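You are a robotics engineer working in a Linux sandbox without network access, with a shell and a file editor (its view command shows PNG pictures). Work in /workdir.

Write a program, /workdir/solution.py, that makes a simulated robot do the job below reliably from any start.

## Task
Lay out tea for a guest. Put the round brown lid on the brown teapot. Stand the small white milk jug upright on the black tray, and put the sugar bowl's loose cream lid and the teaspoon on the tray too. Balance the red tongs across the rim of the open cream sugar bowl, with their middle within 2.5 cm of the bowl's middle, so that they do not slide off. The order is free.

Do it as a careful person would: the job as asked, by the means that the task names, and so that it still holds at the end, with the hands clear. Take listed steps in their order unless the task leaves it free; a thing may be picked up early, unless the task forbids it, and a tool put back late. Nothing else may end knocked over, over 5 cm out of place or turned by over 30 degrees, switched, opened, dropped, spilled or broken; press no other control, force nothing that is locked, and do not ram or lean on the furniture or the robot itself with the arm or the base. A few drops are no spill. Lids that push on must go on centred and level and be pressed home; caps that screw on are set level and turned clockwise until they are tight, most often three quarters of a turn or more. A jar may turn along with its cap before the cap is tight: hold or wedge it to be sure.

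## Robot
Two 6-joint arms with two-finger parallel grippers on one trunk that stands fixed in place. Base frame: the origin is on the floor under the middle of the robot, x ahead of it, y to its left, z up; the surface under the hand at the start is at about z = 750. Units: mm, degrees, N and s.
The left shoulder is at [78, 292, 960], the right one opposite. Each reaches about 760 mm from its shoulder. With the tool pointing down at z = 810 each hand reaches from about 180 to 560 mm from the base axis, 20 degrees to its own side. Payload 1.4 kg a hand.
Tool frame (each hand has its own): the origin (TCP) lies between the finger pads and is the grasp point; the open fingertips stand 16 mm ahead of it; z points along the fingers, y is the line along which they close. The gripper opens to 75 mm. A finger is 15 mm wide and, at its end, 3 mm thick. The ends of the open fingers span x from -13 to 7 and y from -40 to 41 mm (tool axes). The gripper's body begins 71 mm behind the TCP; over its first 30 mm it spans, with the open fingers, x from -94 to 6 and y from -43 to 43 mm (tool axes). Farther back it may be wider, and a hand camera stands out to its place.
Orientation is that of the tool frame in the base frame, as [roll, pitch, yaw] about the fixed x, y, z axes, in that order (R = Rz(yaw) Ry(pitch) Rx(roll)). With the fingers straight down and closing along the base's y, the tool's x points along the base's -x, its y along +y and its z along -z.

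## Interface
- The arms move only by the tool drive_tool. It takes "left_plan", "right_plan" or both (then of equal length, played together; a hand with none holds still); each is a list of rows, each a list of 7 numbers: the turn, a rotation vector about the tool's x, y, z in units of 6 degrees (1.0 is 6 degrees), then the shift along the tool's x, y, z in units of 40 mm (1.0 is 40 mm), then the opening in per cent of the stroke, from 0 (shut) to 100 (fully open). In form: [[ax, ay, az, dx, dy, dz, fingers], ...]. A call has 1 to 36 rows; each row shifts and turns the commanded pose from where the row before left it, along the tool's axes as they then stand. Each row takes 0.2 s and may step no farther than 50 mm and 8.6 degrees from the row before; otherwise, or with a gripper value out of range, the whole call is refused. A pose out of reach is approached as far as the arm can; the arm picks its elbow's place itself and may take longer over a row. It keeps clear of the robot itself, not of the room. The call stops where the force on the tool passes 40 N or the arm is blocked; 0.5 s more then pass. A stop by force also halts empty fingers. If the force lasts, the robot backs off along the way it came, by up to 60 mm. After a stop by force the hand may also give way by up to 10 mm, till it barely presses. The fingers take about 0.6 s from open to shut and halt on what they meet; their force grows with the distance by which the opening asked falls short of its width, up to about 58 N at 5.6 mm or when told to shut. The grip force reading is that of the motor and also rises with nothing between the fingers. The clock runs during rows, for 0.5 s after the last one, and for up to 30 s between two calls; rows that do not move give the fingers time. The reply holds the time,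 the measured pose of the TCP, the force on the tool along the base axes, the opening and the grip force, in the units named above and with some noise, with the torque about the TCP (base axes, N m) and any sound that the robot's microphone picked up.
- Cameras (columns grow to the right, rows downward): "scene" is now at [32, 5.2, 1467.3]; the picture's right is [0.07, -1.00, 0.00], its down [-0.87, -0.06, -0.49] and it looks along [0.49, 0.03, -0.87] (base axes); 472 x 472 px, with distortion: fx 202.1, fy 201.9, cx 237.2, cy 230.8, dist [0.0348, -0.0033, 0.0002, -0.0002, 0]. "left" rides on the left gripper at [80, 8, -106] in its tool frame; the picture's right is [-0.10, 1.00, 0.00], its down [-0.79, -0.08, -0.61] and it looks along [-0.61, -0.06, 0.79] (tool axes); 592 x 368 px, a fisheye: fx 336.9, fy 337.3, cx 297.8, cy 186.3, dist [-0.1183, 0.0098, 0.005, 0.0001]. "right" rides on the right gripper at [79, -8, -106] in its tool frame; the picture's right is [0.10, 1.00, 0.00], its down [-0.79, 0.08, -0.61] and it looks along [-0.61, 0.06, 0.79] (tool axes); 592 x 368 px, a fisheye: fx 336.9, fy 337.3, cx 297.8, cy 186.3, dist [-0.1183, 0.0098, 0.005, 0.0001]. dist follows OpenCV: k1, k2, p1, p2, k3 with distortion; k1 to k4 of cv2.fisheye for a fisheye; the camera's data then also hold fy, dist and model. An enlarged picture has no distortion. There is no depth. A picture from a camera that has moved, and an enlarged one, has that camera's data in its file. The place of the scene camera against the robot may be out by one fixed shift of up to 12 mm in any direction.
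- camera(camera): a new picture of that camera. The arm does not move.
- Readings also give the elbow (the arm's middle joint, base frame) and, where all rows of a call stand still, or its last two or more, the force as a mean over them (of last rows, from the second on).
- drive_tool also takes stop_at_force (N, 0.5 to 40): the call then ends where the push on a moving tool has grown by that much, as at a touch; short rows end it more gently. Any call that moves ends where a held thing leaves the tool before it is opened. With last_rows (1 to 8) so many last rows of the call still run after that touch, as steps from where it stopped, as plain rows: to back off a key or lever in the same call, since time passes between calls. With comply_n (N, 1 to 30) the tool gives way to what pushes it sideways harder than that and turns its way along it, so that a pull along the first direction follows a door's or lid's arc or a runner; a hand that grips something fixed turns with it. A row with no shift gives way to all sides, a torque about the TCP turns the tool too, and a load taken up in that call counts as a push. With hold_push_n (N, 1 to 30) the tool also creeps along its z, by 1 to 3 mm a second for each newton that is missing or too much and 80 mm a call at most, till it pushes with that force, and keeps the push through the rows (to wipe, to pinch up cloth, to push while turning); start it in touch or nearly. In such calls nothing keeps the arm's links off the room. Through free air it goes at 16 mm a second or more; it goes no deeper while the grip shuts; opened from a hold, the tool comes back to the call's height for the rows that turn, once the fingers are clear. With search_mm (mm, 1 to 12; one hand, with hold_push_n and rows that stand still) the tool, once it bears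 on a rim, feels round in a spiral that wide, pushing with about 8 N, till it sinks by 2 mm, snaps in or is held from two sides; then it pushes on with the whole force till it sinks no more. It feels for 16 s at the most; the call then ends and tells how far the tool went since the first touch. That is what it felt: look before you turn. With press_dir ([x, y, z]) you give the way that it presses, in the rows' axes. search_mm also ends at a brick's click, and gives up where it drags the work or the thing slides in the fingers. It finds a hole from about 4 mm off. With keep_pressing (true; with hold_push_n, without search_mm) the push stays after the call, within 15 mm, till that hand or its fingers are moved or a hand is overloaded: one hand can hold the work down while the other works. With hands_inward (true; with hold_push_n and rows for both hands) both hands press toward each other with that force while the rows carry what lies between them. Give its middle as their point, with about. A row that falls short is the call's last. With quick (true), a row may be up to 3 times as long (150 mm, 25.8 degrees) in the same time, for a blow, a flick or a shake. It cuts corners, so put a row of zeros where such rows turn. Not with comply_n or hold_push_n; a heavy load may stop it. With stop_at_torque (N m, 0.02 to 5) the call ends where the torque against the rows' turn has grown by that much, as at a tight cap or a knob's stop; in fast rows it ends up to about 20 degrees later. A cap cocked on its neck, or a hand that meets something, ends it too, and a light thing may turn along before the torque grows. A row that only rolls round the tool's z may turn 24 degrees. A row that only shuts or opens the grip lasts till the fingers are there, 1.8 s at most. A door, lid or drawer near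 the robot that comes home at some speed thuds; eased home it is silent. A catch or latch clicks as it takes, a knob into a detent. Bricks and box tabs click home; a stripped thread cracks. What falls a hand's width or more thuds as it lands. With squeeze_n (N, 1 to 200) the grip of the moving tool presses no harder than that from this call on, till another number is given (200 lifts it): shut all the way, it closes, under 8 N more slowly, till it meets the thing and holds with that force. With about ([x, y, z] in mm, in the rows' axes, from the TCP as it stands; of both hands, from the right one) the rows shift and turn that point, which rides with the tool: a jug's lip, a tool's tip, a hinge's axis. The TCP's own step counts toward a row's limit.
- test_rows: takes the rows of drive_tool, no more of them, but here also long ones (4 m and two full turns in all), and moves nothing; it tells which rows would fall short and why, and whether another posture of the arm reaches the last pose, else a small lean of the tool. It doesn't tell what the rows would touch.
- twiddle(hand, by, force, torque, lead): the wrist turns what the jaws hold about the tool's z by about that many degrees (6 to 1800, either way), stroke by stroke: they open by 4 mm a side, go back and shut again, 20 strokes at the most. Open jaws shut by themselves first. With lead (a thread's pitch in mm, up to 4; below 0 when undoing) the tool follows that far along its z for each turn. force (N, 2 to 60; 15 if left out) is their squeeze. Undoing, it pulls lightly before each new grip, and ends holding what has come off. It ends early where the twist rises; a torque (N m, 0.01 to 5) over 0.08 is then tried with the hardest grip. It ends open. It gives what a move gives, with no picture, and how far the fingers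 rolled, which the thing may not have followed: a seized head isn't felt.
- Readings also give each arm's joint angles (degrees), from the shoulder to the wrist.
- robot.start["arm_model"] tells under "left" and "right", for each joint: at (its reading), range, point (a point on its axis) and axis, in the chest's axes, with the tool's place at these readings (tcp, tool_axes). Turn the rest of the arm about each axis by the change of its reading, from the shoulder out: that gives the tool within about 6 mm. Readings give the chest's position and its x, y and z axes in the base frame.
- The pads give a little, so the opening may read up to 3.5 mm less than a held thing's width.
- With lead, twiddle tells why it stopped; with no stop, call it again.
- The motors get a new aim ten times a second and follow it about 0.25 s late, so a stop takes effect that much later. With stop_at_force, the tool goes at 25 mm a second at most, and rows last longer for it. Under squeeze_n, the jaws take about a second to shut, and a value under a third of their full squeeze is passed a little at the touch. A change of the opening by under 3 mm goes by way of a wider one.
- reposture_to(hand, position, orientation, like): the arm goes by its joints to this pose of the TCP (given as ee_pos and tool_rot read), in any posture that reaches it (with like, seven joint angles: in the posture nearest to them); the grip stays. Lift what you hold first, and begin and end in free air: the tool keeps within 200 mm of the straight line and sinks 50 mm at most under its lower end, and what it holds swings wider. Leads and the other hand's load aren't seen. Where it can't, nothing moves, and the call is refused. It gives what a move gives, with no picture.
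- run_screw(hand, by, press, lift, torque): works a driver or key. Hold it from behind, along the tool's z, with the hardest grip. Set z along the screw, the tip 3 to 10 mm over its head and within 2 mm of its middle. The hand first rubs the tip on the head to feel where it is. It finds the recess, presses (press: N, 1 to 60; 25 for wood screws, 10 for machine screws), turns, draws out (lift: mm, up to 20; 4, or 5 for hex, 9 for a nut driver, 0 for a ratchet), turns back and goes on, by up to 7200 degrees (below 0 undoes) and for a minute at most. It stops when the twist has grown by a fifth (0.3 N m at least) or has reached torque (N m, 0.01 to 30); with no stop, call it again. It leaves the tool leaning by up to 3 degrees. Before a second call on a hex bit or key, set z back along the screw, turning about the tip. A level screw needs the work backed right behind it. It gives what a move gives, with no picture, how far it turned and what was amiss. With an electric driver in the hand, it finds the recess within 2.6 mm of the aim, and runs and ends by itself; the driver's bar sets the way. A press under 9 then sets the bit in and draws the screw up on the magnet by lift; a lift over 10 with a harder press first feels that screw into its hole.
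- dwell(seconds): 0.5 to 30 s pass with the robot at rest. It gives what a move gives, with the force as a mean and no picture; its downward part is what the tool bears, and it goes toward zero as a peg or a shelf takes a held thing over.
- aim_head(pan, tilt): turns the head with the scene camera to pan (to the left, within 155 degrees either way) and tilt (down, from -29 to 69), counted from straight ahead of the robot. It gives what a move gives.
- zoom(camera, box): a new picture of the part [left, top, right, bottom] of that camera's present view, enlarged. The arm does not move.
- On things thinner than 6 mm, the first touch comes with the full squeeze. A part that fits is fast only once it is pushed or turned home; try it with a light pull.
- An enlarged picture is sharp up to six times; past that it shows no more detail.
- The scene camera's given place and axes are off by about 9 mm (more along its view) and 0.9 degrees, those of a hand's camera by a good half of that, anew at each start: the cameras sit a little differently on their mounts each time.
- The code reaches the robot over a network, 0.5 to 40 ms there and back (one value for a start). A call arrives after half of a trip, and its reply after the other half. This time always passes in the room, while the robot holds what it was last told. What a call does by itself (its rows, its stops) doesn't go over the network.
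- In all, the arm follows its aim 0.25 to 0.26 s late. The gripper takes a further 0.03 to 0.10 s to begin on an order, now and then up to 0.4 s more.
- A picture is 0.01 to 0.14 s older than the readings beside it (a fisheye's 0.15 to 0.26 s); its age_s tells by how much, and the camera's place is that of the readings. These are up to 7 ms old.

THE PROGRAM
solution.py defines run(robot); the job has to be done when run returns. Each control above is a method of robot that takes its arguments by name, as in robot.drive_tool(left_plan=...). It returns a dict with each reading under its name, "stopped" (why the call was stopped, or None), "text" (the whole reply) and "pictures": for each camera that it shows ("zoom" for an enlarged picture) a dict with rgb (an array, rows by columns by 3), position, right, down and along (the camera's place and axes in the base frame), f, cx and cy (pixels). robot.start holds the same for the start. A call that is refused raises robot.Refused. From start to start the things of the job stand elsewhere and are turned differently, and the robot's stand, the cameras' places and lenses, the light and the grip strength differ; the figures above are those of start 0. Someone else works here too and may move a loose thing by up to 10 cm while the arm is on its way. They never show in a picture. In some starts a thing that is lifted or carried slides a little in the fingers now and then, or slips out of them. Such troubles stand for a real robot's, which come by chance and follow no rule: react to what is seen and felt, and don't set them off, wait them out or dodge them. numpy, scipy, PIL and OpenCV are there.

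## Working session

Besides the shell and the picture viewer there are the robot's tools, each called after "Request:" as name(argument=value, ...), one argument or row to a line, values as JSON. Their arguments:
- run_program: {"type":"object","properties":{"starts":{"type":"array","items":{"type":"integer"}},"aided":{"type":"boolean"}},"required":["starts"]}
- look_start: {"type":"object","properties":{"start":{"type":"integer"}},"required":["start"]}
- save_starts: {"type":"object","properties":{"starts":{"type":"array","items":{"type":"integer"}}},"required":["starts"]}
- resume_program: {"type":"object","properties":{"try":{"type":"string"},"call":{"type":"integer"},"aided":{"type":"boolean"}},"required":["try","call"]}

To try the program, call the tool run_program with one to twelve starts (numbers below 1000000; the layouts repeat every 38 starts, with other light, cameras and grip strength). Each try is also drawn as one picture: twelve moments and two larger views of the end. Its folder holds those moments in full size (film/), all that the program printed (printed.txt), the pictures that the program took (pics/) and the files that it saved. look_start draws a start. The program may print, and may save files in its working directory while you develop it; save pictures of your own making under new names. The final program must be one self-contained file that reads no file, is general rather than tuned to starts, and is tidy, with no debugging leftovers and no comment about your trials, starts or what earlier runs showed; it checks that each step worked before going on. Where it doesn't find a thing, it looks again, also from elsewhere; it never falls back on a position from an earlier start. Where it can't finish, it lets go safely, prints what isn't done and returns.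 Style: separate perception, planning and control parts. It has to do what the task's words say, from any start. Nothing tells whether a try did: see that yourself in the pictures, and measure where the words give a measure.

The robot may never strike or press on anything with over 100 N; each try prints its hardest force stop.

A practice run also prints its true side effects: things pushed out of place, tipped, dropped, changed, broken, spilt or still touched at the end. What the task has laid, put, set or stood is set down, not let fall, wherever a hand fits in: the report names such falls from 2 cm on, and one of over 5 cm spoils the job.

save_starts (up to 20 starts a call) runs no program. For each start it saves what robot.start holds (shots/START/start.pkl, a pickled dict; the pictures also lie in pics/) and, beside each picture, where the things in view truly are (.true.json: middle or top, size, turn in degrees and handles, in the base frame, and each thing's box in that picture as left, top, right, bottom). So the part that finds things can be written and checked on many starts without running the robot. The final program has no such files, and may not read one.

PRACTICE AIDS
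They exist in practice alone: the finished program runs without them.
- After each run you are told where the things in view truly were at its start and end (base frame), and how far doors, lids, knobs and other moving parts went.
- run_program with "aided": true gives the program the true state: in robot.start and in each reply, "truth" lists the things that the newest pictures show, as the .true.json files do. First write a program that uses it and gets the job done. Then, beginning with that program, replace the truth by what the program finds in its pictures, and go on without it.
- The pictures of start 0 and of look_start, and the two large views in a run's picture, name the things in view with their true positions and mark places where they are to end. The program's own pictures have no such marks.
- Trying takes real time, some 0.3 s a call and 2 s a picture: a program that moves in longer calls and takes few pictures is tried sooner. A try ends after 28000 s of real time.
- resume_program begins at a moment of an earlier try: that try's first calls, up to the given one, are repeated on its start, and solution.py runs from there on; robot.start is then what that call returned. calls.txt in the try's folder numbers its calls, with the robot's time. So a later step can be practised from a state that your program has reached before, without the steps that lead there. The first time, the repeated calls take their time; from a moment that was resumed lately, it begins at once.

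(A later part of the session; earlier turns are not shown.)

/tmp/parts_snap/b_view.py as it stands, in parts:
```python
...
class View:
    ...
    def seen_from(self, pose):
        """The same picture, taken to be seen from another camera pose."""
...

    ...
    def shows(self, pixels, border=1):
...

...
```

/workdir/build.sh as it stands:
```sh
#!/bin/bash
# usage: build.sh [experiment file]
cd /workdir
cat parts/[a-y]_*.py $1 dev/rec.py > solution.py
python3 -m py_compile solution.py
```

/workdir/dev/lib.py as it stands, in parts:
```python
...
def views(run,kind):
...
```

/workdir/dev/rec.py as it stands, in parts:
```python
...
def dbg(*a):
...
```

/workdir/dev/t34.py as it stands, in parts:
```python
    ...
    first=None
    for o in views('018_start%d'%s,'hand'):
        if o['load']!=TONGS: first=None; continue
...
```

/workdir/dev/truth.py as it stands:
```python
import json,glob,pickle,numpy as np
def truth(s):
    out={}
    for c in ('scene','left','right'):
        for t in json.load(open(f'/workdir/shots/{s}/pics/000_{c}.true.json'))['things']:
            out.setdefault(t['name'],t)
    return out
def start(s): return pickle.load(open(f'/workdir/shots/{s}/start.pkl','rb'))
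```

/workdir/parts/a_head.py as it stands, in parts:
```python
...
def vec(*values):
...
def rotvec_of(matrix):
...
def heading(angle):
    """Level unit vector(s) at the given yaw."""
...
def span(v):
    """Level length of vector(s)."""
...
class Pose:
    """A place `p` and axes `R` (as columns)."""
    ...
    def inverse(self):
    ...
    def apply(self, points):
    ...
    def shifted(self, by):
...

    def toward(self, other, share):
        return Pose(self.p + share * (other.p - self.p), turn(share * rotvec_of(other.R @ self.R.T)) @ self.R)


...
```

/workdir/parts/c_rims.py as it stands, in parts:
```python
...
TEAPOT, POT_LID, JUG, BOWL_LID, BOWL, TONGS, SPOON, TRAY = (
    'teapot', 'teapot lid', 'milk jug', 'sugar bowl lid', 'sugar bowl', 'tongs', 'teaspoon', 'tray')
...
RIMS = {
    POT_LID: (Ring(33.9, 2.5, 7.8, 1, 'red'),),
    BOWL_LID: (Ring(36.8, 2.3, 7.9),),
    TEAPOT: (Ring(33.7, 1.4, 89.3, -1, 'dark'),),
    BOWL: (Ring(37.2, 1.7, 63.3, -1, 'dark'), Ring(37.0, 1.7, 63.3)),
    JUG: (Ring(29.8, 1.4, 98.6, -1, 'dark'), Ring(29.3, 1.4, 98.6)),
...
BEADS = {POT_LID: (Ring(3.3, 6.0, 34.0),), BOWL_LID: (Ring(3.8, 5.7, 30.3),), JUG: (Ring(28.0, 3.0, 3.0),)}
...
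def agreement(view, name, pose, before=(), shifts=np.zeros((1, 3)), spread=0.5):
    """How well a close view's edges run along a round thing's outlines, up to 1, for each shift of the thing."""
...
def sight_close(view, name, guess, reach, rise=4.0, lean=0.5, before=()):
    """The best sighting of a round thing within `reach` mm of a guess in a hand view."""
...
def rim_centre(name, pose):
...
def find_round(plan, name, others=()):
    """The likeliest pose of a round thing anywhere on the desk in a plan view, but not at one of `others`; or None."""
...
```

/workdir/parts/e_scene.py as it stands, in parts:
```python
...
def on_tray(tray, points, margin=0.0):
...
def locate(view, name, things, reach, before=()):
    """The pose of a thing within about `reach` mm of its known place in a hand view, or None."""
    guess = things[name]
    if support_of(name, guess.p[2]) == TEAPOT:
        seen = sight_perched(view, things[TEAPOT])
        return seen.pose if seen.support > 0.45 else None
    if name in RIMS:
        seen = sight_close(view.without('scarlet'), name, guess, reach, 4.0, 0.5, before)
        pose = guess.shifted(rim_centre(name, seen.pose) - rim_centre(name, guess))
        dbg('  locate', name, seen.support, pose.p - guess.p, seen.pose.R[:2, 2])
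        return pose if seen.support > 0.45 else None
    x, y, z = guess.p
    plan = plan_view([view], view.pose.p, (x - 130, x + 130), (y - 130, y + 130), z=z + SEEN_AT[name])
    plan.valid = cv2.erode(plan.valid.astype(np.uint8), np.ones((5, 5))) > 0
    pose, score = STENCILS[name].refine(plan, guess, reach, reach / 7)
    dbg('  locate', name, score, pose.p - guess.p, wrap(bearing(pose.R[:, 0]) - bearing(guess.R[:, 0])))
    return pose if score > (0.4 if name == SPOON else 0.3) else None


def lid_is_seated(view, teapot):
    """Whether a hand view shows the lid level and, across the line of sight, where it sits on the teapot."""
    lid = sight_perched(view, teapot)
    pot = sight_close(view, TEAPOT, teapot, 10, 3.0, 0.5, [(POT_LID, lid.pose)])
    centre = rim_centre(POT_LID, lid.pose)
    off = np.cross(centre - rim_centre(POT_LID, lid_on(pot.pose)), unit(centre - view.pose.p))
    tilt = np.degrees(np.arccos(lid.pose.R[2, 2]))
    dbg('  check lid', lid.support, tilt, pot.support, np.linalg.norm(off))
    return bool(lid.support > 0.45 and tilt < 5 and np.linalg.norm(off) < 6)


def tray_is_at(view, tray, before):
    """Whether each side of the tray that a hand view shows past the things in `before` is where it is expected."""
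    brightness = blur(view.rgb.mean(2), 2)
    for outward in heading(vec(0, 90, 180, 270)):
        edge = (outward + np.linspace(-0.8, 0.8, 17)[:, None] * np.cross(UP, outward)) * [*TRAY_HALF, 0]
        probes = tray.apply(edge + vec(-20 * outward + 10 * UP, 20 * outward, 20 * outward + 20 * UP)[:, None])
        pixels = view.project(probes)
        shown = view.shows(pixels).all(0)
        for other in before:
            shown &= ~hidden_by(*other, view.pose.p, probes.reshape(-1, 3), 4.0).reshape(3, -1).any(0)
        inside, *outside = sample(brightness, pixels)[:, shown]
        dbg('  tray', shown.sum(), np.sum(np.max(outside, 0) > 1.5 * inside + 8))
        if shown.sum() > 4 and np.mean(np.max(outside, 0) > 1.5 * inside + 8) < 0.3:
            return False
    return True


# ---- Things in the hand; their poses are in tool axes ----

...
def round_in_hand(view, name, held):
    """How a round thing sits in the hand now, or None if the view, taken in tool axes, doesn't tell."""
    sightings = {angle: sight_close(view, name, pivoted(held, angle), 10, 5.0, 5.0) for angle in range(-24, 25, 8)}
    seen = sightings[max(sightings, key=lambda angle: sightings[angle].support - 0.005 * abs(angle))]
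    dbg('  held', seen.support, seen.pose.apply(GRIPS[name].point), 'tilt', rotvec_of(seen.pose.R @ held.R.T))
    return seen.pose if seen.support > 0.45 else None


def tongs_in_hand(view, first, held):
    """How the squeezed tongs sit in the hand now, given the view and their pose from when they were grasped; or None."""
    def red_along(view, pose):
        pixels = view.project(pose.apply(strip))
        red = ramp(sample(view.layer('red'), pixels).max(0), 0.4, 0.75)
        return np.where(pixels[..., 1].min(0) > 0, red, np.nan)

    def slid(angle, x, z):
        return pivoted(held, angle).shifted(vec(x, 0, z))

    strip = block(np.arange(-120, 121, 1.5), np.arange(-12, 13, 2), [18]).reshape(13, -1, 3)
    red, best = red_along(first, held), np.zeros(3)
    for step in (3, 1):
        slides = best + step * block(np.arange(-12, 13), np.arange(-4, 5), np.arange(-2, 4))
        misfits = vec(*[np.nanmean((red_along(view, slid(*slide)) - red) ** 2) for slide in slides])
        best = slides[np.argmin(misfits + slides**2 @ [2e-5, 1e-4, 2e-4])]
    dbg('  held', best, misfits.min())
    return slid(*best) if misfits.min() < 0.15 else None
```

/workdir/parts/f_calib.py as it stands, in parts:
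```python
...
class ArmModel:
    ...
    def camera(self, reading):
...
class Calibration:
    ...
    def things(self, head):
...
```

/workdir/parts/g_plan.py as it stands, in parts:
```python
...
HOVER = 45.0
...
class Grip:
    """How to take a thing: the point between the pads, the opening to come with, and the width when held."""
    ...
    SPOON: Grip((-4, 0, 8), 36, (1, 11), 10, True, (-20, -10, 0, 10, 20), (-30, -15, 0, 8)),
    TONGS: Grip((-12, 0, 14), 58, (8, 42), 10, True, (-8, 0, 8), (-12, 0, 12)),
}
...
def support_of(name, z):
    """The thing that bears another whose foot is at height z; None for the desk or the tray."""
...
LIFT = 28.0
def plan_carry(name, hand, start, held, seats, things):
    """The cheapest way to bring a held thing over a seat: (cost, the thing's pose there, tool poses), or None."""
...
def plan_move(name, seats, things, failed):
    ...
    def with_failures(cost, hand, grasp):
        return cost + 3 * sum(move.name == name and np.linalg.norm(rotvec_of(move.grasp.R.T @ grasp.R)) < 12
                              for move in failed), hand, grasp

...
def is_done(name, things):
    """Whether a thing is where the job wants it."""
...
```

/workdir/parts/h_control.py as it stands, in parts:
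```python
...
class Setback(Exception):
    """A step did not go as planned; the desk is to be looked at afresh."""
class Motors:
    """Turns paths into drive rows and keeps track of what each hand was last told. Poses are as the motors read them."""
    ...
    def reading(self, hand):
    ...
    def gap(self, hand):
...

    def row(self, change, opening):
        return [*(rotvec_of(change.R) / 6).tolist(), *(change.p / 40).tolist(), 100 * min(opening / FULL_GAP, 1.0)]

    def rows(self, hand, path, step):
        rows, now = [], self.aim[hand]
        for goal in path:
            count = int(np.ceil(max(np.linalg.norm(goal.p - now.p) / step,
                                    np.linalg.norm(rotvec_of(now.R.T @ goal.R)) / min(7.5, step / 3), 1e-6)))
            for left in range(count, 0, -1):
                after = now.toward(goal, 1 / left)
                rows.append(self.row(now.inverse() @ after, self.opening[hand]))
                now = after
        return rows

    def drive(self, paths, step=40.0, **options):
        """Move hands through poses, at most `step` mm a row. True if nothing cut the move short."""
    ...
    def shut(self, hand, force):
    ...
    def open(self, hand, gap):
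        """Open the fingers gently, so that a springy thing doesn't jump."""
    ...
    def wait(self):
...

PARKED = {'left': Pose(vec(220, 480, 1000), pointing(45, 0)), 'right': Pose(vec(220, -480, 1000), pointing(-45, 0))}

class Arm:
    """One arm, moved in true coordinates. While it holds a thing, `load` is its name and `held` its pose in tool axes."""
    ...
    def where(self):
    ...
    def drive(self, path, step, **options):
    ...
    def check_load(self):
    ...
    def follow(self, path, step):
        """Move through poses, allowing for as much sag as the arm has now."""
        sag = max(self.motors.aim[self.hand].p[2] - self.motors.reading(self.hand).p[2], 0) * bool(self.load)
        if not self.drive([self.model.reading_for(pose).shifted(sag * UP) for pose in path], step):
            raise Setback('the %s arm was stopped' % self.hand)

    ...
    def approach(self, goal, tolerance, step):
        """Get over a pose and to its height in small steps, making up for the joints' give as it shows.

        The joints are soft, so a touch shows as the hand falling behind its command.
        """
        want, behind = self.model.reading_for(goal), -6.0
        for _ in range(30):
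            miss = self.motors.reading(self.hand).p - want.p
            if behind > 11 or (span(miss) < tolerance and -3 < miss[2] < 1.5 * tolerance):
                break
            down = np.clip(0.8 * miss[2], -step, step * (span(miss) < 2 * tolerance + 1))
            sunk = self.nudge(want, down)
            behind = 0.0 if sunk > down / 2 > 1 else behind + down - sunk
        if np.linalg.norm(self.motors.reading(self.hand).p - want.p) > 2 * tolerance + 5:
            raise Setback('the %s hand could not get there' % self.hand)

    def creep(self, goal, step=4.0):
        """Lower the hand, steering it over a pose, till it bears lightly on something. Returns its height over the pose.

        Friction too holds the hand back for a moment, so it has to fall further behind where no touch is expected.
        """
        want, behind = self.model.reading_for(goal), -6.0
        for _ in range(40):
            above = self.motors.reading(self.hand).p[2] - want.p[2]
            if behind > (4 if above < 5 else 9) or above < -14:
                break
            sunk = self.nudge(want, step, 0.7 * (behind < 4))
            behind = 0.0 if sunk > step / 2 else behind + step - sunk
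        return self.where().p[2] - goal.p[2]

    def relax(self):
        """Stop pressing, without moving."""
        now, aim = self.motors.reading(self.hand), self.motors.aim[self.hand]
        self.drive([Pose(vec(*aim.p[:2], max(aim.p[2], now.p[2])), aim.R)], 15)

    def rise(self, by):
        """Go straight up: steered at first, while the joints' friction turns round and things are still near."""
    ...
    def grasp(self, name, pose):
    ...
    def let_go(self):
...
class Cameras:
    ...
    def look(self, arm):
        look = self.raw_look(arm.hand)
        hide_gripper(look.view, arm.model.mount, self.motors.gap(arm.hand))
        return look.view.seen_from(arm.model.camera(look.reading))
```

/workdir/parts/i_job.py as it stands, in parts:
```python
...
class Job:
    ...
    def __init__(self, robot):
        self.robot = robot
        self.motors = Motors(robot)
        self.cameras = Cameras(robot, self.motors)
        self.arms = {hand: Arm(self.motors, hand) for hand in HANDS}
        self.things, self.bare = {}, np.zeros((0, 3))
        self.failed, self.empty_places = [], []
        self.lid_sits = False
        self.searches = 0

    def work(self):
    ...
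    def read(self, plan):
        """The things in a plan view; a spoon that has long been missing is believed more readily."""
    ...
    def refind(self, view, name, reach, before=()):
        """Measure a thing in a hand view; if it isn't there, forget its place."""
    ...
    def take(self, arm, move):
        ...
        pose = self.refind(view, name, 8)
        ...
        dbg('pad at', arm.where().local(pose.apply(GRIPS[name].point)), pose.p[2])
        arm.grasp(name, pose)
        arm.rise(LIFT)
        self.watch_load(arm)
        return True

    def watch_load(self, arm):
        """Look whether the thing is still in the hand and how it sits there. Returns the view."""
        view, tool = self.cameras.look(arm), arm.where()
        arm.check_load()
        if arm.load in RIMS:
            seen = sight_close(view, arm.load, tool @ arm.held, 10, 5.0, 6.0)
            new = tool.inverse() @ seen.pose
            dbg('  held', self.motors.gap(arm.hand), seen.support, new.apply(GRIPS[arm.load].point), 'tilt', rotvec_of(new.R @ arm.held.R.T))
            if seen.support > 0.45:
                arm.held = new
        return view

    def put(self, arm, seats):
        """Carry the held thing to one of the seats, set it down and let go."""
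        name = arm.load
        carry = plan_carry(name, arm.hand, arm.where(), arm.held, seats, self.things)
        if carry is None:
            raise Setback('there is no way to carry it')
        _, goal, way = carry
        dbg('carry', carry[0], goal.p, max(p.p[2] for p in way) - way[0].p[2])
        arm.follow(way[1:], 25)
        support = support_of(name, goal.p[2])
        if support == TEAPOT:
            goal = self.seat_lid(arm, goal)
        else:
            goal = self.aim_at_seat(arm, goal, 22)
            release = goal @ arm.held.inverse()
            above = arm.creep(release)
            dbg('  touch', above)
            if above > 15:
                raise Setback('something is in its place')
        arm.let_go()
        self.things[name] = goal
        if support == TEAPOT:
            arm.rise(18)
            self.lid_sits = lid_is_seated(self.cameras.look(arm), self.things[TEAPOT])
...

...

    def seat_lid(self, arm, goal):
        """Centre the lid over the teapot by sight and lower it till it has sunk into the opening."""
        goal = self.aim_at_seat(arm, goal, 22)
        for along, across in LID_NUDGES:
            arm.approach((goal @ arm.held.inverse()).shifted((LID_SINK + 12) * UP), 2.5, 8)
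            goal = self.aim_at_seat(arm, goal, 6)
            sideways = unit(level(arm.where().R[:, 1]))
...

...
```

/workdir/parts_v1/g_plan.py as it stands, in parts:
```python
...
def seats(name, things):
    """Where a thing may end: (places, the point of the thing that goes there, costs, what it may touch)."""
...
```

```bash
cd /workdir && cat > dev/e21.py <<'E'


def run(robot):
    m = Motors(robot)
    m.opening['left'] = 0.0
    arm = Arm(m, 'left')
    m.shut('left', 7)
    dbg('gap', m.gap('left'), m.state['left_gripper_force'])
    m.wait()
    dbg('gap', m.gap('left'), m.state['left_gripper_force'])
    goal = arm.where().shifted(vec(-1, -5, -32))
    dbg('touch', arm.creep(goal), m.gap('left'))
    arm.load = TONGS
    arm.let_go()
    arm.rise(45)
E
./build.sh dev/e21.py; sed -n 368,373p runs/018_start8/calls.txt | cut -c1-150
```

```text
368 371.5 s dwell
369 371.6 s camera
370 377.1 s drive_tool
371 378.2 s dwell
372 378.2 s camera
373 379.1 s drive_tool
```

Request:
resume_program(
  try="018_start8",
  call=372,
  aided=true,
)

```text
start 8: the program ran to its end; ended at 396 s after 21 calls; force stops 0; side effects: none; picture: runs/019_start8/film.png
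truly, at the start (base frame, mm): teapot lid middle [510.0, 230.0, 770.0], turned -90.0 degrees; teapot middle [577.0, 383.0, 797.0], turned -8.0 degrees; milk jug middle [524.0, -26.0, 800.0], turned 137.0 degrees; tea tray top [410.0, -270.0, 755.0], turned -90.0 degrees; sugar bowl lid middle [563.0, 126.0, 768.0], turned 35.0 degrees; teaspoon middle [310.0, 97.0, 757.0], turned -8.0 degrees; tongs middle [354.0, 441.0, 765.0], turned -90.0 degrees; sugar bowl middle [311.0, 226.0, 782.0], turned 149.0 degrees; leather tray middle [410.0, -270.0, 761.0], turned -90.0 degrees; top desk drawer middle [459.0, 80.0, 613.0], slid to 0.0 (shut 0.0, open 360.0)
truly, at the end (base frame, mm): teapot lid middle [578.0, 384.0, 854.0], turned -53.0 degrees; teapot middle [577.0, 383.0, 797.0], turned -8.0 degrees; milk jug middle [423.0, -345.0, 805.0], turned 174.0 degrees; tea tray top [410.0, -270.0, 755.0], turned -90.0 degrees; sugar bowl lid middle [374.0, -190.0, 773.0], turned -3.0 degrees; teaspoon middle [412.0, -271.0, 762.0], turned 27.0 degrees; tongs middle [286.0, 226.0, 824.0], turned 165.0 degrees; sugar bowl middle [311.0, 226.0, 782.0], turned 150.0 degrees; top desk drawer middle [459.0, 80.0, 613.0], slid to 0.0 (shut 0.0, open 360.0); leather tray middle [410.0, -270.0, 761.0], turned -90.0 degrees; tea bag middle [547.0, -510.0, 760.0]
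truly, parts that move: top desk drawer slides from 0 (shut) to 360 (open) mm: 0 at the start, 0 to 0 on the way, 0 at the end; kettle lid turns from 0 (shut) to 80 (open) degrees: 0 at the start, 0 to 0 on the way, 0 at the end; earbud case lid turns from 0 (shut) to 100 (open) degrees: -0 at the start, -0 to -0 on the way, -0 at the end; middle desk drawer slides from 0 (shut) to 360 (open) mm: 0 at the start, 0 to 0 on the way, 0 at the end
```

```bash
cd /workdir && cut -c1-130 runs/019_start8/dbg.txt
```

```text
1 379.0 gap 15.0 11.6
2 380.0 gap 15.0 11.2
2 380.0     nudge [ -0.95  -5.04 -32.06] [-0.1 -0.1 -0.1] 4.0 [3.0, -0.4, -0.5]
3        TRUE tongs [307. 233. 842.  22.] 157.0 
3 380.7     nudge [ -0.85  -0.84 -30.96] [ 0.46 -0.77  2.8 ] 4.0 [2.6, -0.3, -0.2]
4 381.5     nudge [ -0.65  -0.04 -28.86] [ 0.86 -0.99  4.7 ] 4.0 [-0.1, 0.6, -0.1]
5        TRUE tongs [306. 232. 837.  21.] 157.0 
5 382.2     nudge [  0.05   0.26 -25.46] [ 0.61 -1.26  5.3 ] 4.0 [-0.2, 0.5, 1.0]
6        TRUE tongs [305. 232. 836.  19.] 158.0 
6 382.9     nudge [  0.25  -0.24 -22.86] [ 0.38 -0.95  6.7 ] 4.0 [0.0, 0.1, 2.9]
7        TRUE tongs [306. 232. 833.  16.] 158.0 
7 383.7     nudge [ -1.65   0.36 -18.66] [ 2.1  -1.38  6.5 ] 4.0 [0.2, -0.4, 2.6]
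8        TRUE tongs [307. 232. 832.  13.] 158.0 
8 384.4     nudge [ -3.15   0.66 -15.86] [ 4.75 -1.94  7.7 ] 4.0 [0.8, 0.4, 1.9]
9        TRUE tongs [307. 231. 830.  10.] 158.0 
9 385.1     nudge [ -3.75   0.96 -12.06] [ 7.56 -2.7   7.9 ] 4.0 [1.3, 0.0, 2.9]
10        TRUE tongs [303. 233. 826.   6.] 158.0 
10        TRUE sugar bowl [308. 227. 785.   5.] 149.0 
10 385.9     nudge [-0.25  0.16 -7.16] [ 6.68 -2.58  7.  ] 4.0 [1.3, -0.5, 1.9]
11        TRUE tongs [306. 232. 825.   3.] 158.0 
11        TRUE sugar bowl [309. 227. 784.   3.] 150.0 
11 386.6     nudge [-2.75  0.86 -4.36] [ 9.36 -3.39  8.2 ] 4.0 [2.6, 0.8, 2.6]
12        TRUE tongs [309. 231. 824.   0.] 158.0 
12        TRUE sugar bowl [311. 226. 783.   0.] 150.0 
12 387.3     nudge [-6.05  1.56 -1.16] [14.58 -4.7   9.  ] 4.0 [-2.4, 2.2, 3.1]
13 388.1     nudge [-6.15  2.06 -0.96] [18.92 -6.29 12.8 ] 4.0 [0.0, 0.1, 6.3]
14 388.8 touch 0.7 15.0
15        TRUE tongs [298. 233. 824.   0.] 158.0 
16        TRUE tongs [286. 226. 824.   0.] 165.0 
16 391.7     nudge [-0.04  0.01 24.05] [ 1.42 -2.73  1.7 ] -7.0 [0.5, -0.9, -1.0]
17 392.4     nudge [ 5.26 -1.79 20.75] [-3.85 -0.94 -2.  ] -7.0 [-1.0, 0.3, -3.4]
18 393.1     nudge [ 0.26  0.01 11.85] [-2.54 -1.49 -0.1 ] -7.0 [4.6, 0.1, -1.9]
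19 393.9     nudge [ 1.46 -0.39  5.95] [-3.92 -1.1  -1.2 ] -4.76 [-0.3, 0.0, -2.6]
```

```bash
cd /workdir && cat > dev/ed.py <<'E'
def sub(p,a,b):
    p='/workdir/parts/'+p; s=open(p).read(); assert s.count(a)==1,(p,a,s.count(a)); open(p,'w').write(s.replace(a,b))
E
python3 - <<'E'
import sys; sys.path.insert(0,'dev')
from ed import sub
sub('e_scene.py','''given the view and their pose from when they were grasped; or None."""''','''given the view and their pose from when they were grasped."""''')
sub('e_scene.py','return slid(*best) if misfits.min() < 0.15 else None','return slid(*best)')
sub('e_scene.py','''    """How a round thing sits in the hand now, or None if the view, taken in tool axes, doesn't tell."""''','''    """How a round thing sits in the hand now; as before if the view doesn't tell."""''')
sub('e_scene.py','return seen.pose if seen.support > 0.45 else None\n\n\ndef tongs','return seen.pose if seen.support > 0.45 else held\n\n\ndef tongs')
sub('e_scene.py','# ---- Things in the hand; their poses are in tool axes ----','# ---- Things in the hand; views and poses are in tool axes ----')
sub('g_plan.py',"Grip((-12, 0, 14), 58, (8, 42), 10, True, (-8, 0, 8), (-12, 0, 12))","Grip((-2, 0, 14), 60, (8, 42), 10, True, (-8, 0, 8), (-20, -10, 0, 8))")
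sub('a_head.py','''    def toward(self''','''    def angle_to(self, other):
        return np.linalg.norm(rotvec_of(self.R.T @ other.R))

    def toward(self''')
sub('g_plan.py',"""sum(move.name == name and np.linalg.norm(rotvec_of(move.grasp.R.T @ grasp.R)) < 12
                              for move in failed), hand, grasp""","""sum(move.name == name and move.grasp.angle_to(grasp) < 12 for move in failed), hand, grasp""")
sub('h_control.py',"""            count = int(np.ceil(max(np.linalg.norm(goal.p - now.p) / step,
                                    np.linalg.norm(rotvec_of(now.R.T @ goal.R)) / min(7.5, step / 3), 1e-6)))
""","""            count = int(np.ceil(max(np.linalg.norm(goal.p - now.p) / step, now.angle_to(goal) / min(7.5, step / 3), 1e-6)))
""")
sub('h_control.py','''    def row(self''','''    def give(self, hand):
        """How far the hand is from its command."""
        return self.reading(hand).p - self.aim[hand].p

    def row(self''')
sub('h_control.py',"sag = max(self.motors.aim[self.hand].p[2] - self.motors.reading(self.hand).p[2], 0) * bool(self.load)","sag = max(-self.motors.give(self.hand)[2], 0) * bool(self.load)")
sub('h_control.py',"if behind > 11 or (span(miss)","stuck = behind > 11 and self.motors.give(self.hand)[2] > FREE_GIVE\n            if stuck or (span(miss)")
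sub('h_control.py',"""            above = self.motors.reading(self.hand).p[2] - want.p[2]
            if behind > (4 if above < 5 else 9) or above < -14:
                break
""","""            above, give = self.motors.reading(self.hand).p[2] - want.p[2], self.motors.give(self.hand)
            touches = behind > 4 if above < 5 else behind > 9 and give[2] > FREE_GIVE
            if touches or span(give) > 16 or above < -14:
                break
""")
sub('h_control.py',"self.drive([Pose(vec(*aim.p[:2], max(aim.p[2], now.p[2])), aim.R)], 15)","self.drive([Pose(vec(*now.p[:2], max(aim.p[2], now.p[2])), aim.R)], 15)")
sub('h_control.py',"PARKED = {","# How far friction alone may hold a sinking hand above its command.\nFREE_GIVE = 8.0\nPARKED = {")
sub('h_control.py','''        return look.view.seen_from(arm.model.camera(look.reading))
''','''        return look.view.seen_from(arm.model.camera(look.reading))


def in_tool_axes(view, arm):
    return view.seen_from(arm.where().inverse() @ view.pose)
''')
s=open('parts/i_job.py').read()
a=s.index('        arm.grasp(name, pose)'); b=s.index('    def seat_lid')
s=s[:a]+'''        arm.grasp(name, pose)
        if name == TONGS:
            self.tongs_grasped = in_tool_axes(self.cameras.look(arm), arm), arm.held
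        arm.rise(LIFT)
        self.watch_load(arm)
        return True

    def watch_load(self, arm):
        """Look whether the thing is still in the hand and how it sits there. Returns the view."""
        view = self.cameras.look(arm)
        arm.check_load()
        if arm.load == TONGS:
            arm.held = tongs_in_hand(in_tool_axes(view, arm), *self.tongs_grasped)
        elif arm.load in RIMS:
            arm.held = round_in_hand(in_tool_axes(view, arm), arm.load, arm.held)
        return view

    def carry(self, arm, seats):
        """Bring the held thing upright over one of the seats. Returns its pose on that seat and the view of it."""
        for _ in range(3):
            held = arm.held
            carry = plan_carry(arm.load, arm.hand, arm.where(), held, seats, self.things)
            if carry is None:
                raise Setback('there is no way to carry it')
            _, goal, way = carry
            dbg('carry', carry[0], goal.p, max(p.p[2] for p in way) - way[0].p[2])
            arm.follow(way[1:], 25)
            view = self.watch_load(arm)
            if support_of(arm.load, goal.p[2]) == BOWL and arm.held.angle_to(self.tongs_grasped[1]) > 7:
                raise Setback('they have slid in the fingers')
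            if held.angle_to(arm.held) < 7:
                break
        return goal, view

    def put(self, arm, seats):
        """Carry the held thing to one of the seats, set it down and let go."""
        name = arm.load
        goal = self.aim_at_seat(arm, *self.carry(arm, seats), 22)
        on_teapot = support_of(name, goal.p[2]) == TEAPOT
        if on_teapot:
            goal = self.seat_lid(arm, goal)
        else:
            above = arm.creep(goal @ arm.held.inverse())
            dbg('  touch', above)
            if above > 15:
                raise Setback('something is in its place')
        arm.let_go()
        self.things[name] = goal
        if on_teapot:
            arm.rise(18)
            self.lid_sits = lid_is_seated(self.cameras.look(arm), self.things[TEAPOT])
        arm.rise(HOVER - 18 * on_teapot)

    def aim_at_seat(self, arm, goal, view, reach):
        """The held thing's goal as it is now, from a view of what is to bear it."""
        name = arm.load
        before = [(name, arm.where() @ arm.held)] if name in RIMS else []
        if support := support_of(name, goal.p[2]):
            old = self.things[support]
            return goal.shifted(self.refind(view, support, reach, before).p - old.p)
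        before += [(other, self.things[other]) for other in (JUG, BOWL_LID) if other != name and other in self.things]
        if TRAY in self.things and on_tray(self.things[TRAY], goal.p) and not tray_is_at(view, self.things[TRAY], before):
            raise Setback('the tray is not where it was')
        return goal

'''+s[b:]
open('parts/i_job.py','w').write(s)
sub('i_job.py','''        goal = self.aim_at_seat(arm, goal, 22)
        for along''','''        for along''')
sub('i_job.py','goal = self.aim_at_seat(arm, goal, 6)','goal = self.aim_at_seat(arm, goal, self.watch_load(arm), 6)')
sub('i_job.py','''        self.lid_sits = False
''','''        self.lid_sits = False
        self.tongs_grasped = None
''')
E
./build.sh; cat > dev/t36.py <<'E'
from lib import *
# tray check, round_in_hand and lid check on logged views
for s in (5,6,7,8,15,19,25,28):
    prev=None
    for o in views('018_start%d'%s,'hand'):
        n=o['load']; T=o['things']; v=o['view']
        if n in (JUG,BOWL_LID,SPOON) and on_tray(T[TRAY],o['tool'].p):
            before=[(n,o['tool']@Pose(*o['held']))]*(n in RIMS)+[(k,T[k]) for k in (JUG,BOWL_LID) if k!=n]
            print('\n',s,o['i'],n,end=' '); print(tray_is_at(v,T[TRAY],before),end=' ')
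            D=os.environ.pop('D'); print([int(tray_is_at(v,T[TRAY].shifted(45*h),before)) for h in heading(np.arange(0,360,45))],end=''); os.environ['D']=D
        if n is None and is_done(POT_LID,T) and span(o['tool'].p-T[TEAPOT].p)<40: print('\n',s,o['i'],end=' '); print(lid_is_seated(v,T[TEAPOT]),end='')
E
D=1 python3 dev/t36.py | sed 's/   tray//g'
```

```text
 5 134   check lid 0.736 0.949 0.652 1.71 True
 5 183 sugar bowl lid 0 0 12 12 8 0 False [1, 0, 0, 0, 0, 0, 0, 0]
 5 262 teaspoon 17 17 0 0 10 10 7 7 True [0, 0, 0, 0, 0, 0, 0, 0]
 5 324 milk jug 9 9 0 0 6 6 9 9 True [0, 0, 0, 0, 0, 0, 0, 0]
 5 390 milk jug 9 9 0 0 5 5 10 10 True [0, 0, 1, 0, 0, 0, 0, 0]
 5 455 sugar bowl lid 0 0 16 16 5 0 False [0, 0, 0, 0, 0, 0, 1, 0]
 6 107   check lid 0.691 0.694 0.715 1.049 True
 6 125   check lid 0.688 0.432 0.749 3.982 True
 6 131   check lid 0.694 0.662 0.781 1.232 True
 6 244 sugar bowl lid 0 0 15 15 8 0 False [0, 0, 0, 0, 0, 0, 1, 0]
 6 312 teaspoon 8 8 0 0 14 14 11 11 True [0, 0, 0, 0, 0, 1, 0, 1]
 6 376 milk jug 6 6 0 0 6 6 10 10 True [0, 0, 1, 1, 0, 1, 0, 0]
 7 96   check lid 0.76 0.69 0.941 1.236 True
 7 143 sugar bowl lid 0 0 15 15 7 0 False [0, 0, 0, 0, 0, 0, 1, 0]
 7 206 teaspoon 11 11 0 0 16 16 6 6 True [0, 0, 0, 0, 0, 0, 0, 0]
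 7 266 milk jug 5 5 0 0 4 4 10 10 True [0, 0, 1, 1, 0, 0, 0, 0]
 8 107   check lid 0.813 0.768 0.927 2.62 True
 8 184 sugar bowl lid 5 5 14 14 9 9 11 11 True [0, 0, 0, 0, 0, 0, 0, 0]
 8 248 teaspoon 12 12 6 6 10 10 8 8 True [1, 0, 0, 0, 0, 0, 0, 0]
 8 311 milk jug 13 13 0 0 5 5 8 7 True [0, 0, 0, 0, 0, 1, 0, 0]
 15 99   check lid 0.724 0.649 0.825 1.391 True
 15 144 sugar bowl lid 7 7 14 14 10 10 10 10 True [0, 0, 0, 0, 0, 0, 0, 0]
 15 209 teaspoon 13 13 6 5 4 4 10 10 True [0, 0, 0, 0, 0, 1, 0, 0]
 15 400 milk jug 5 5 0 0 6 6 11 11 True [0, 0, 1, 1, 0, 1, 0, 0]
 19 96   check lid 0.76 0.471 0.791 3.218 True
 19 113   check lid 0.686 0.461 0.537 1.956 True
 19 119   check lid 0.732 0.864 0.721 2.287 True
 19 160   check lid 0.724 0.766 0.774 4.885 True
 19 206 sugar bowl lid 6 6 15 15 8 0 False [0, 0, 0, 0, 0, 0, 0, 0]
 19 271 teaspoon 9 9 7 7 0 0 11 11 True [0, 0, 0, 0, 0, 0, 1, 1]
 19 329 milk jug 2 2 0 0 5 5 11 11 True [0, 0, 1, 0, 0, 0, 0, 0]
 25 186   check lid 0.662 0.873 0.849 2.691 True
 25 204   check lid 0.593 1.818 0.952 1.529 True
 25 210   check lid 0.631 0.897 0.92 0.756 True
 25 252 sugar bowl lid 3 3 13 13 14 9 16 9 True [0, 0, 0, 0, 0, 0, 0, 0]
 25 318 teaspoon 16 16 0 0 4 4 9 9 True [0, 0, 0, 0, 1, 0, 0, 0]
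 25 379 milk jug 10 10 0 0 6 6 8 8 True [0, 0, 0, 0, 1, 0, 0, 0]
 28 95   check lid 0.733 0.754 0.712 4.203 True
 28 113   check lid 0.704 0.879 0.646 0.504 True
 28 119   check lid 0.705 0.629 0.628 1.649 True
 28 161 sugar bowl lid 5 5 13 13 13 0 False [0, 0, 0, 0, 0, 0, 0, 0]
 28 226 teaspoon 13 13 7 7 1 1 10 10 True [0, 0, 0, 0, 0, 0, 0, 0]
 28 291 milk jug 7 7 0 0 5 2 8 8 True [0, 0, 0, 0, 0, 0, 0, 1]
```

```bash
cd /workdir && python3 - <<'E'
import sys; sys.path.insert(0,'dev')
from ed import sub
sub('e_scene.py','np.linalg.norm(off) < 6','np.linalg.norm(off) < 7')
sub('e_scene.py','def tray_is_at(view, tray, before):\n    """Whether each side of the tray that a hand view shows past the things in `before` is where it is expected."""','def tray_is_at(view, tray, place, before):\n    """Whether the tray\'s sides near a place are where expected, as far as the things in `before` leave them in view."""')
sub('e_scene.py','shown = view.shows(pixels).all(0)','shown = view.shows(pixels).all(0) & (span(tray.apply(edge) - place) < 150)')
sub('i_job.py','''        if TRAY in self.things and on_tray(self.things[TRAY], goal.p) and not tray_is_at(view, self.things[TRAY], before):
''','''        tray = self.things.get(TRAY)
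        if tray and on_tray(tray, goal.p) and not tray_is_at(view, tray, goal.p, before):
''')
E
sed -i "s/,before),end/,o['tool'].p,before),end/; s/45\*h),before/45*h),o['tool'].p+45*h,before/; /lid_is_seated/d" dev/t36.py; D=1 python3 dev/t36.py | sed 's/   tray//g' | grep -v -E "(jug|spoon).*True"; ./build.sh; sed -n 1,40p dev/t28.py
```

```text
 5 183 sugar bowl lid 0 0 7 7 0 0 3 3 True [1, 1, 1, 1, 0, 1, 0, 1]
 5 455 sugar bowl lid 0 0 9 9 0 0 7 7 True [0, 0, 1, 0, 1, 0, 1, 0]
 6 244 sugar bowl lid 0 0 8 8 0 0 8 8 True [0, 1, 1, 0, 0, 0, 1, 0]
 7 143 sugar bowl lid 0 0 8 8 0 0 8 8 True [1, 1, 1, 0, 0, 0, 1, 0]
 8 184 sugar bowl lid 5 5 8 8 0 0 0 0 True [1, 1, 1, 1, 1, 0, 0, 0]
 15 144 sugar bowl lid 7 7 8 8 0 0 0 0 True [1, 0, 1, 0, 0, 0, 0, 0]
 19 206 sugar bowl lid 6 6 9 9 0 0 2 2 True [1, 1, 1, 1, 1, 0, 0, 0]
 25 252 sugar bowl lid 3 3 7 7 0 0 0 0 True [0, 0, 1, 1, 0, 1, 0, 0]
 28 161 sugar bowl lid 5 5 7 7 0 0 0 0 True [1, 0, 1, 1, 1, 1, 0, 0]
from lib import *
import lib
def dbg(*a): print(*[round(float(x),2) if isinstance(x,(float,np.floating)) else x for x in a])
lib.dbg=dbg
for run,idx in [('015_start1',[82]),('015_start2',[138]),('015_start4',[90]),('016_start8',[103]),('016_start5',[179,193,199])]:
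    for o in views(run,'hand'):
        if o['i'] in idx:
            P=o['things'][TEAPOT]; t=time.time(); print(run,o['i'],lid_is_seated(o['view'],standing(*P.apply(92*UP)-89.2*UP)),round(time.time()-t,1))
for run in ['016_start2','016_start6','016_start7','016_start8']:
    O=list(views(run,'plan'))
    for o in (O[1],O[-1]):
        T=read_desk(o['view'],o['things'],[],.72); print(run,{n[:9]:p.p.round().tolist() for n,p in T.items() if n in (SPOON,JUG,TEAPOT)},len(T))
```

```bash
cd /workdir && cat > dev/t37.py <<'E'
from lib import *
foot=BEADS[JUG]
for s in (5,6,7,8,15,19,25,28):
    O=list(views('018_start%d'%s,'plan')); out=[]
    for o in (O[1],O[-1]):
        r=[]
        for b in (foot,()):
            BEADS[JUG]=b; p=find_round(o['view'],JUG); q=sight_close(o['view'],JUG,p,12,0,0); r.append((agreement(o['view'],JUG,p,spread=1.0)[0],q.support,*q.pose.p))
        r=np.array(r); out.append('plan %.2f %.2f / %.2f %.2f d%.1f'%(*r[0,:2],*r[1,:2],np.linalg.norm(r[0,2:]-r[1,2:])))
    for o in views('018_start%d'%s,'hand'):
        if o['load'] is None and o['gap']>72 and JUG in o['things'] and span(o['tool'].p-o['things'][JUG].p)<50:
            r=[]
            for b in (foot,()):
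                BEADS[JUG]=b; q=sight_close(o['view'],JUG,o['things'][JUG],10,4,.5); r.append((q.support,*rim_centre(JUG,q.pose)))
            r=np.array(r); out.append('| %.2f/%.2f d%.1f'%(r[0,0],r[1,0],np.linalg.norm(r[0,1:]-r[1,1:])))
    print(s,*out)
E
python3 dev/t37.py
```

```text
5 plan 0.77 0.78 / 0.76 0.77 d0.1 plan 0.74 0.75 / 0.77 0.78 d0.1 | 0.74/0.74 d0.0 | 0.71/0.72 d0.0 | 0.76/0.76 d1.1 | 0.77/0.77 d0.1
6 plan 0.75 0.75 / 0.73 0.75 d0.1 plan 0.79 0.80 / 0.78 0.80 d0.9 | 0.74/0.74 d0.7 | 0.69/0.69 d0.0
7 plan 0.76 0.78 / 0.75 0.76 d0.2 plan 0.80 0.79 / 0.79 0.80 d0.9 | 0.78/0.79 d0.1 | 0.76/0.76 d0.0
8 plan 0.70 0.71 / 0.73 0.74 d0.3 plan 0.71 0.72 / 0.75 0.76 d0.3 | 0.68/0.68 d0.1 | 0.75/0.75 d0.0
15 plan 0.76 0.77 / 0.74 0.75 d0.1 plan 0.78 0.79 / 0.78 0.81 d2.7 | 0.85/0.85 d0.0 | 0.66/0.66 d0.0 | 0.77/0.76 d0.4 | 0.70/0.70 d1.1
19 plan 0.76 0.77 / 0.75 0.76 d0.2 plan 0.78 0.77 / 0.78 0.81 d0.5 | 0.74/0.74 d0.0 | 0.68/0.68 d0.1
25 plan 0.77 0.77 / 0.75 0.76 d0.1 plan 0.78 0.80 / 0.77 0.80 d0.2 | 0.73/0.73 d0.0 | 0.71/0.71 d0.0
28 plan 0.75 0.77 / 0.76 0.77 d0.1 plan 0.77 0.79 / 0.79 0.80 d0.5 | 0.89/0.89 d0.0 | 0.74/0.74 d0.0
```

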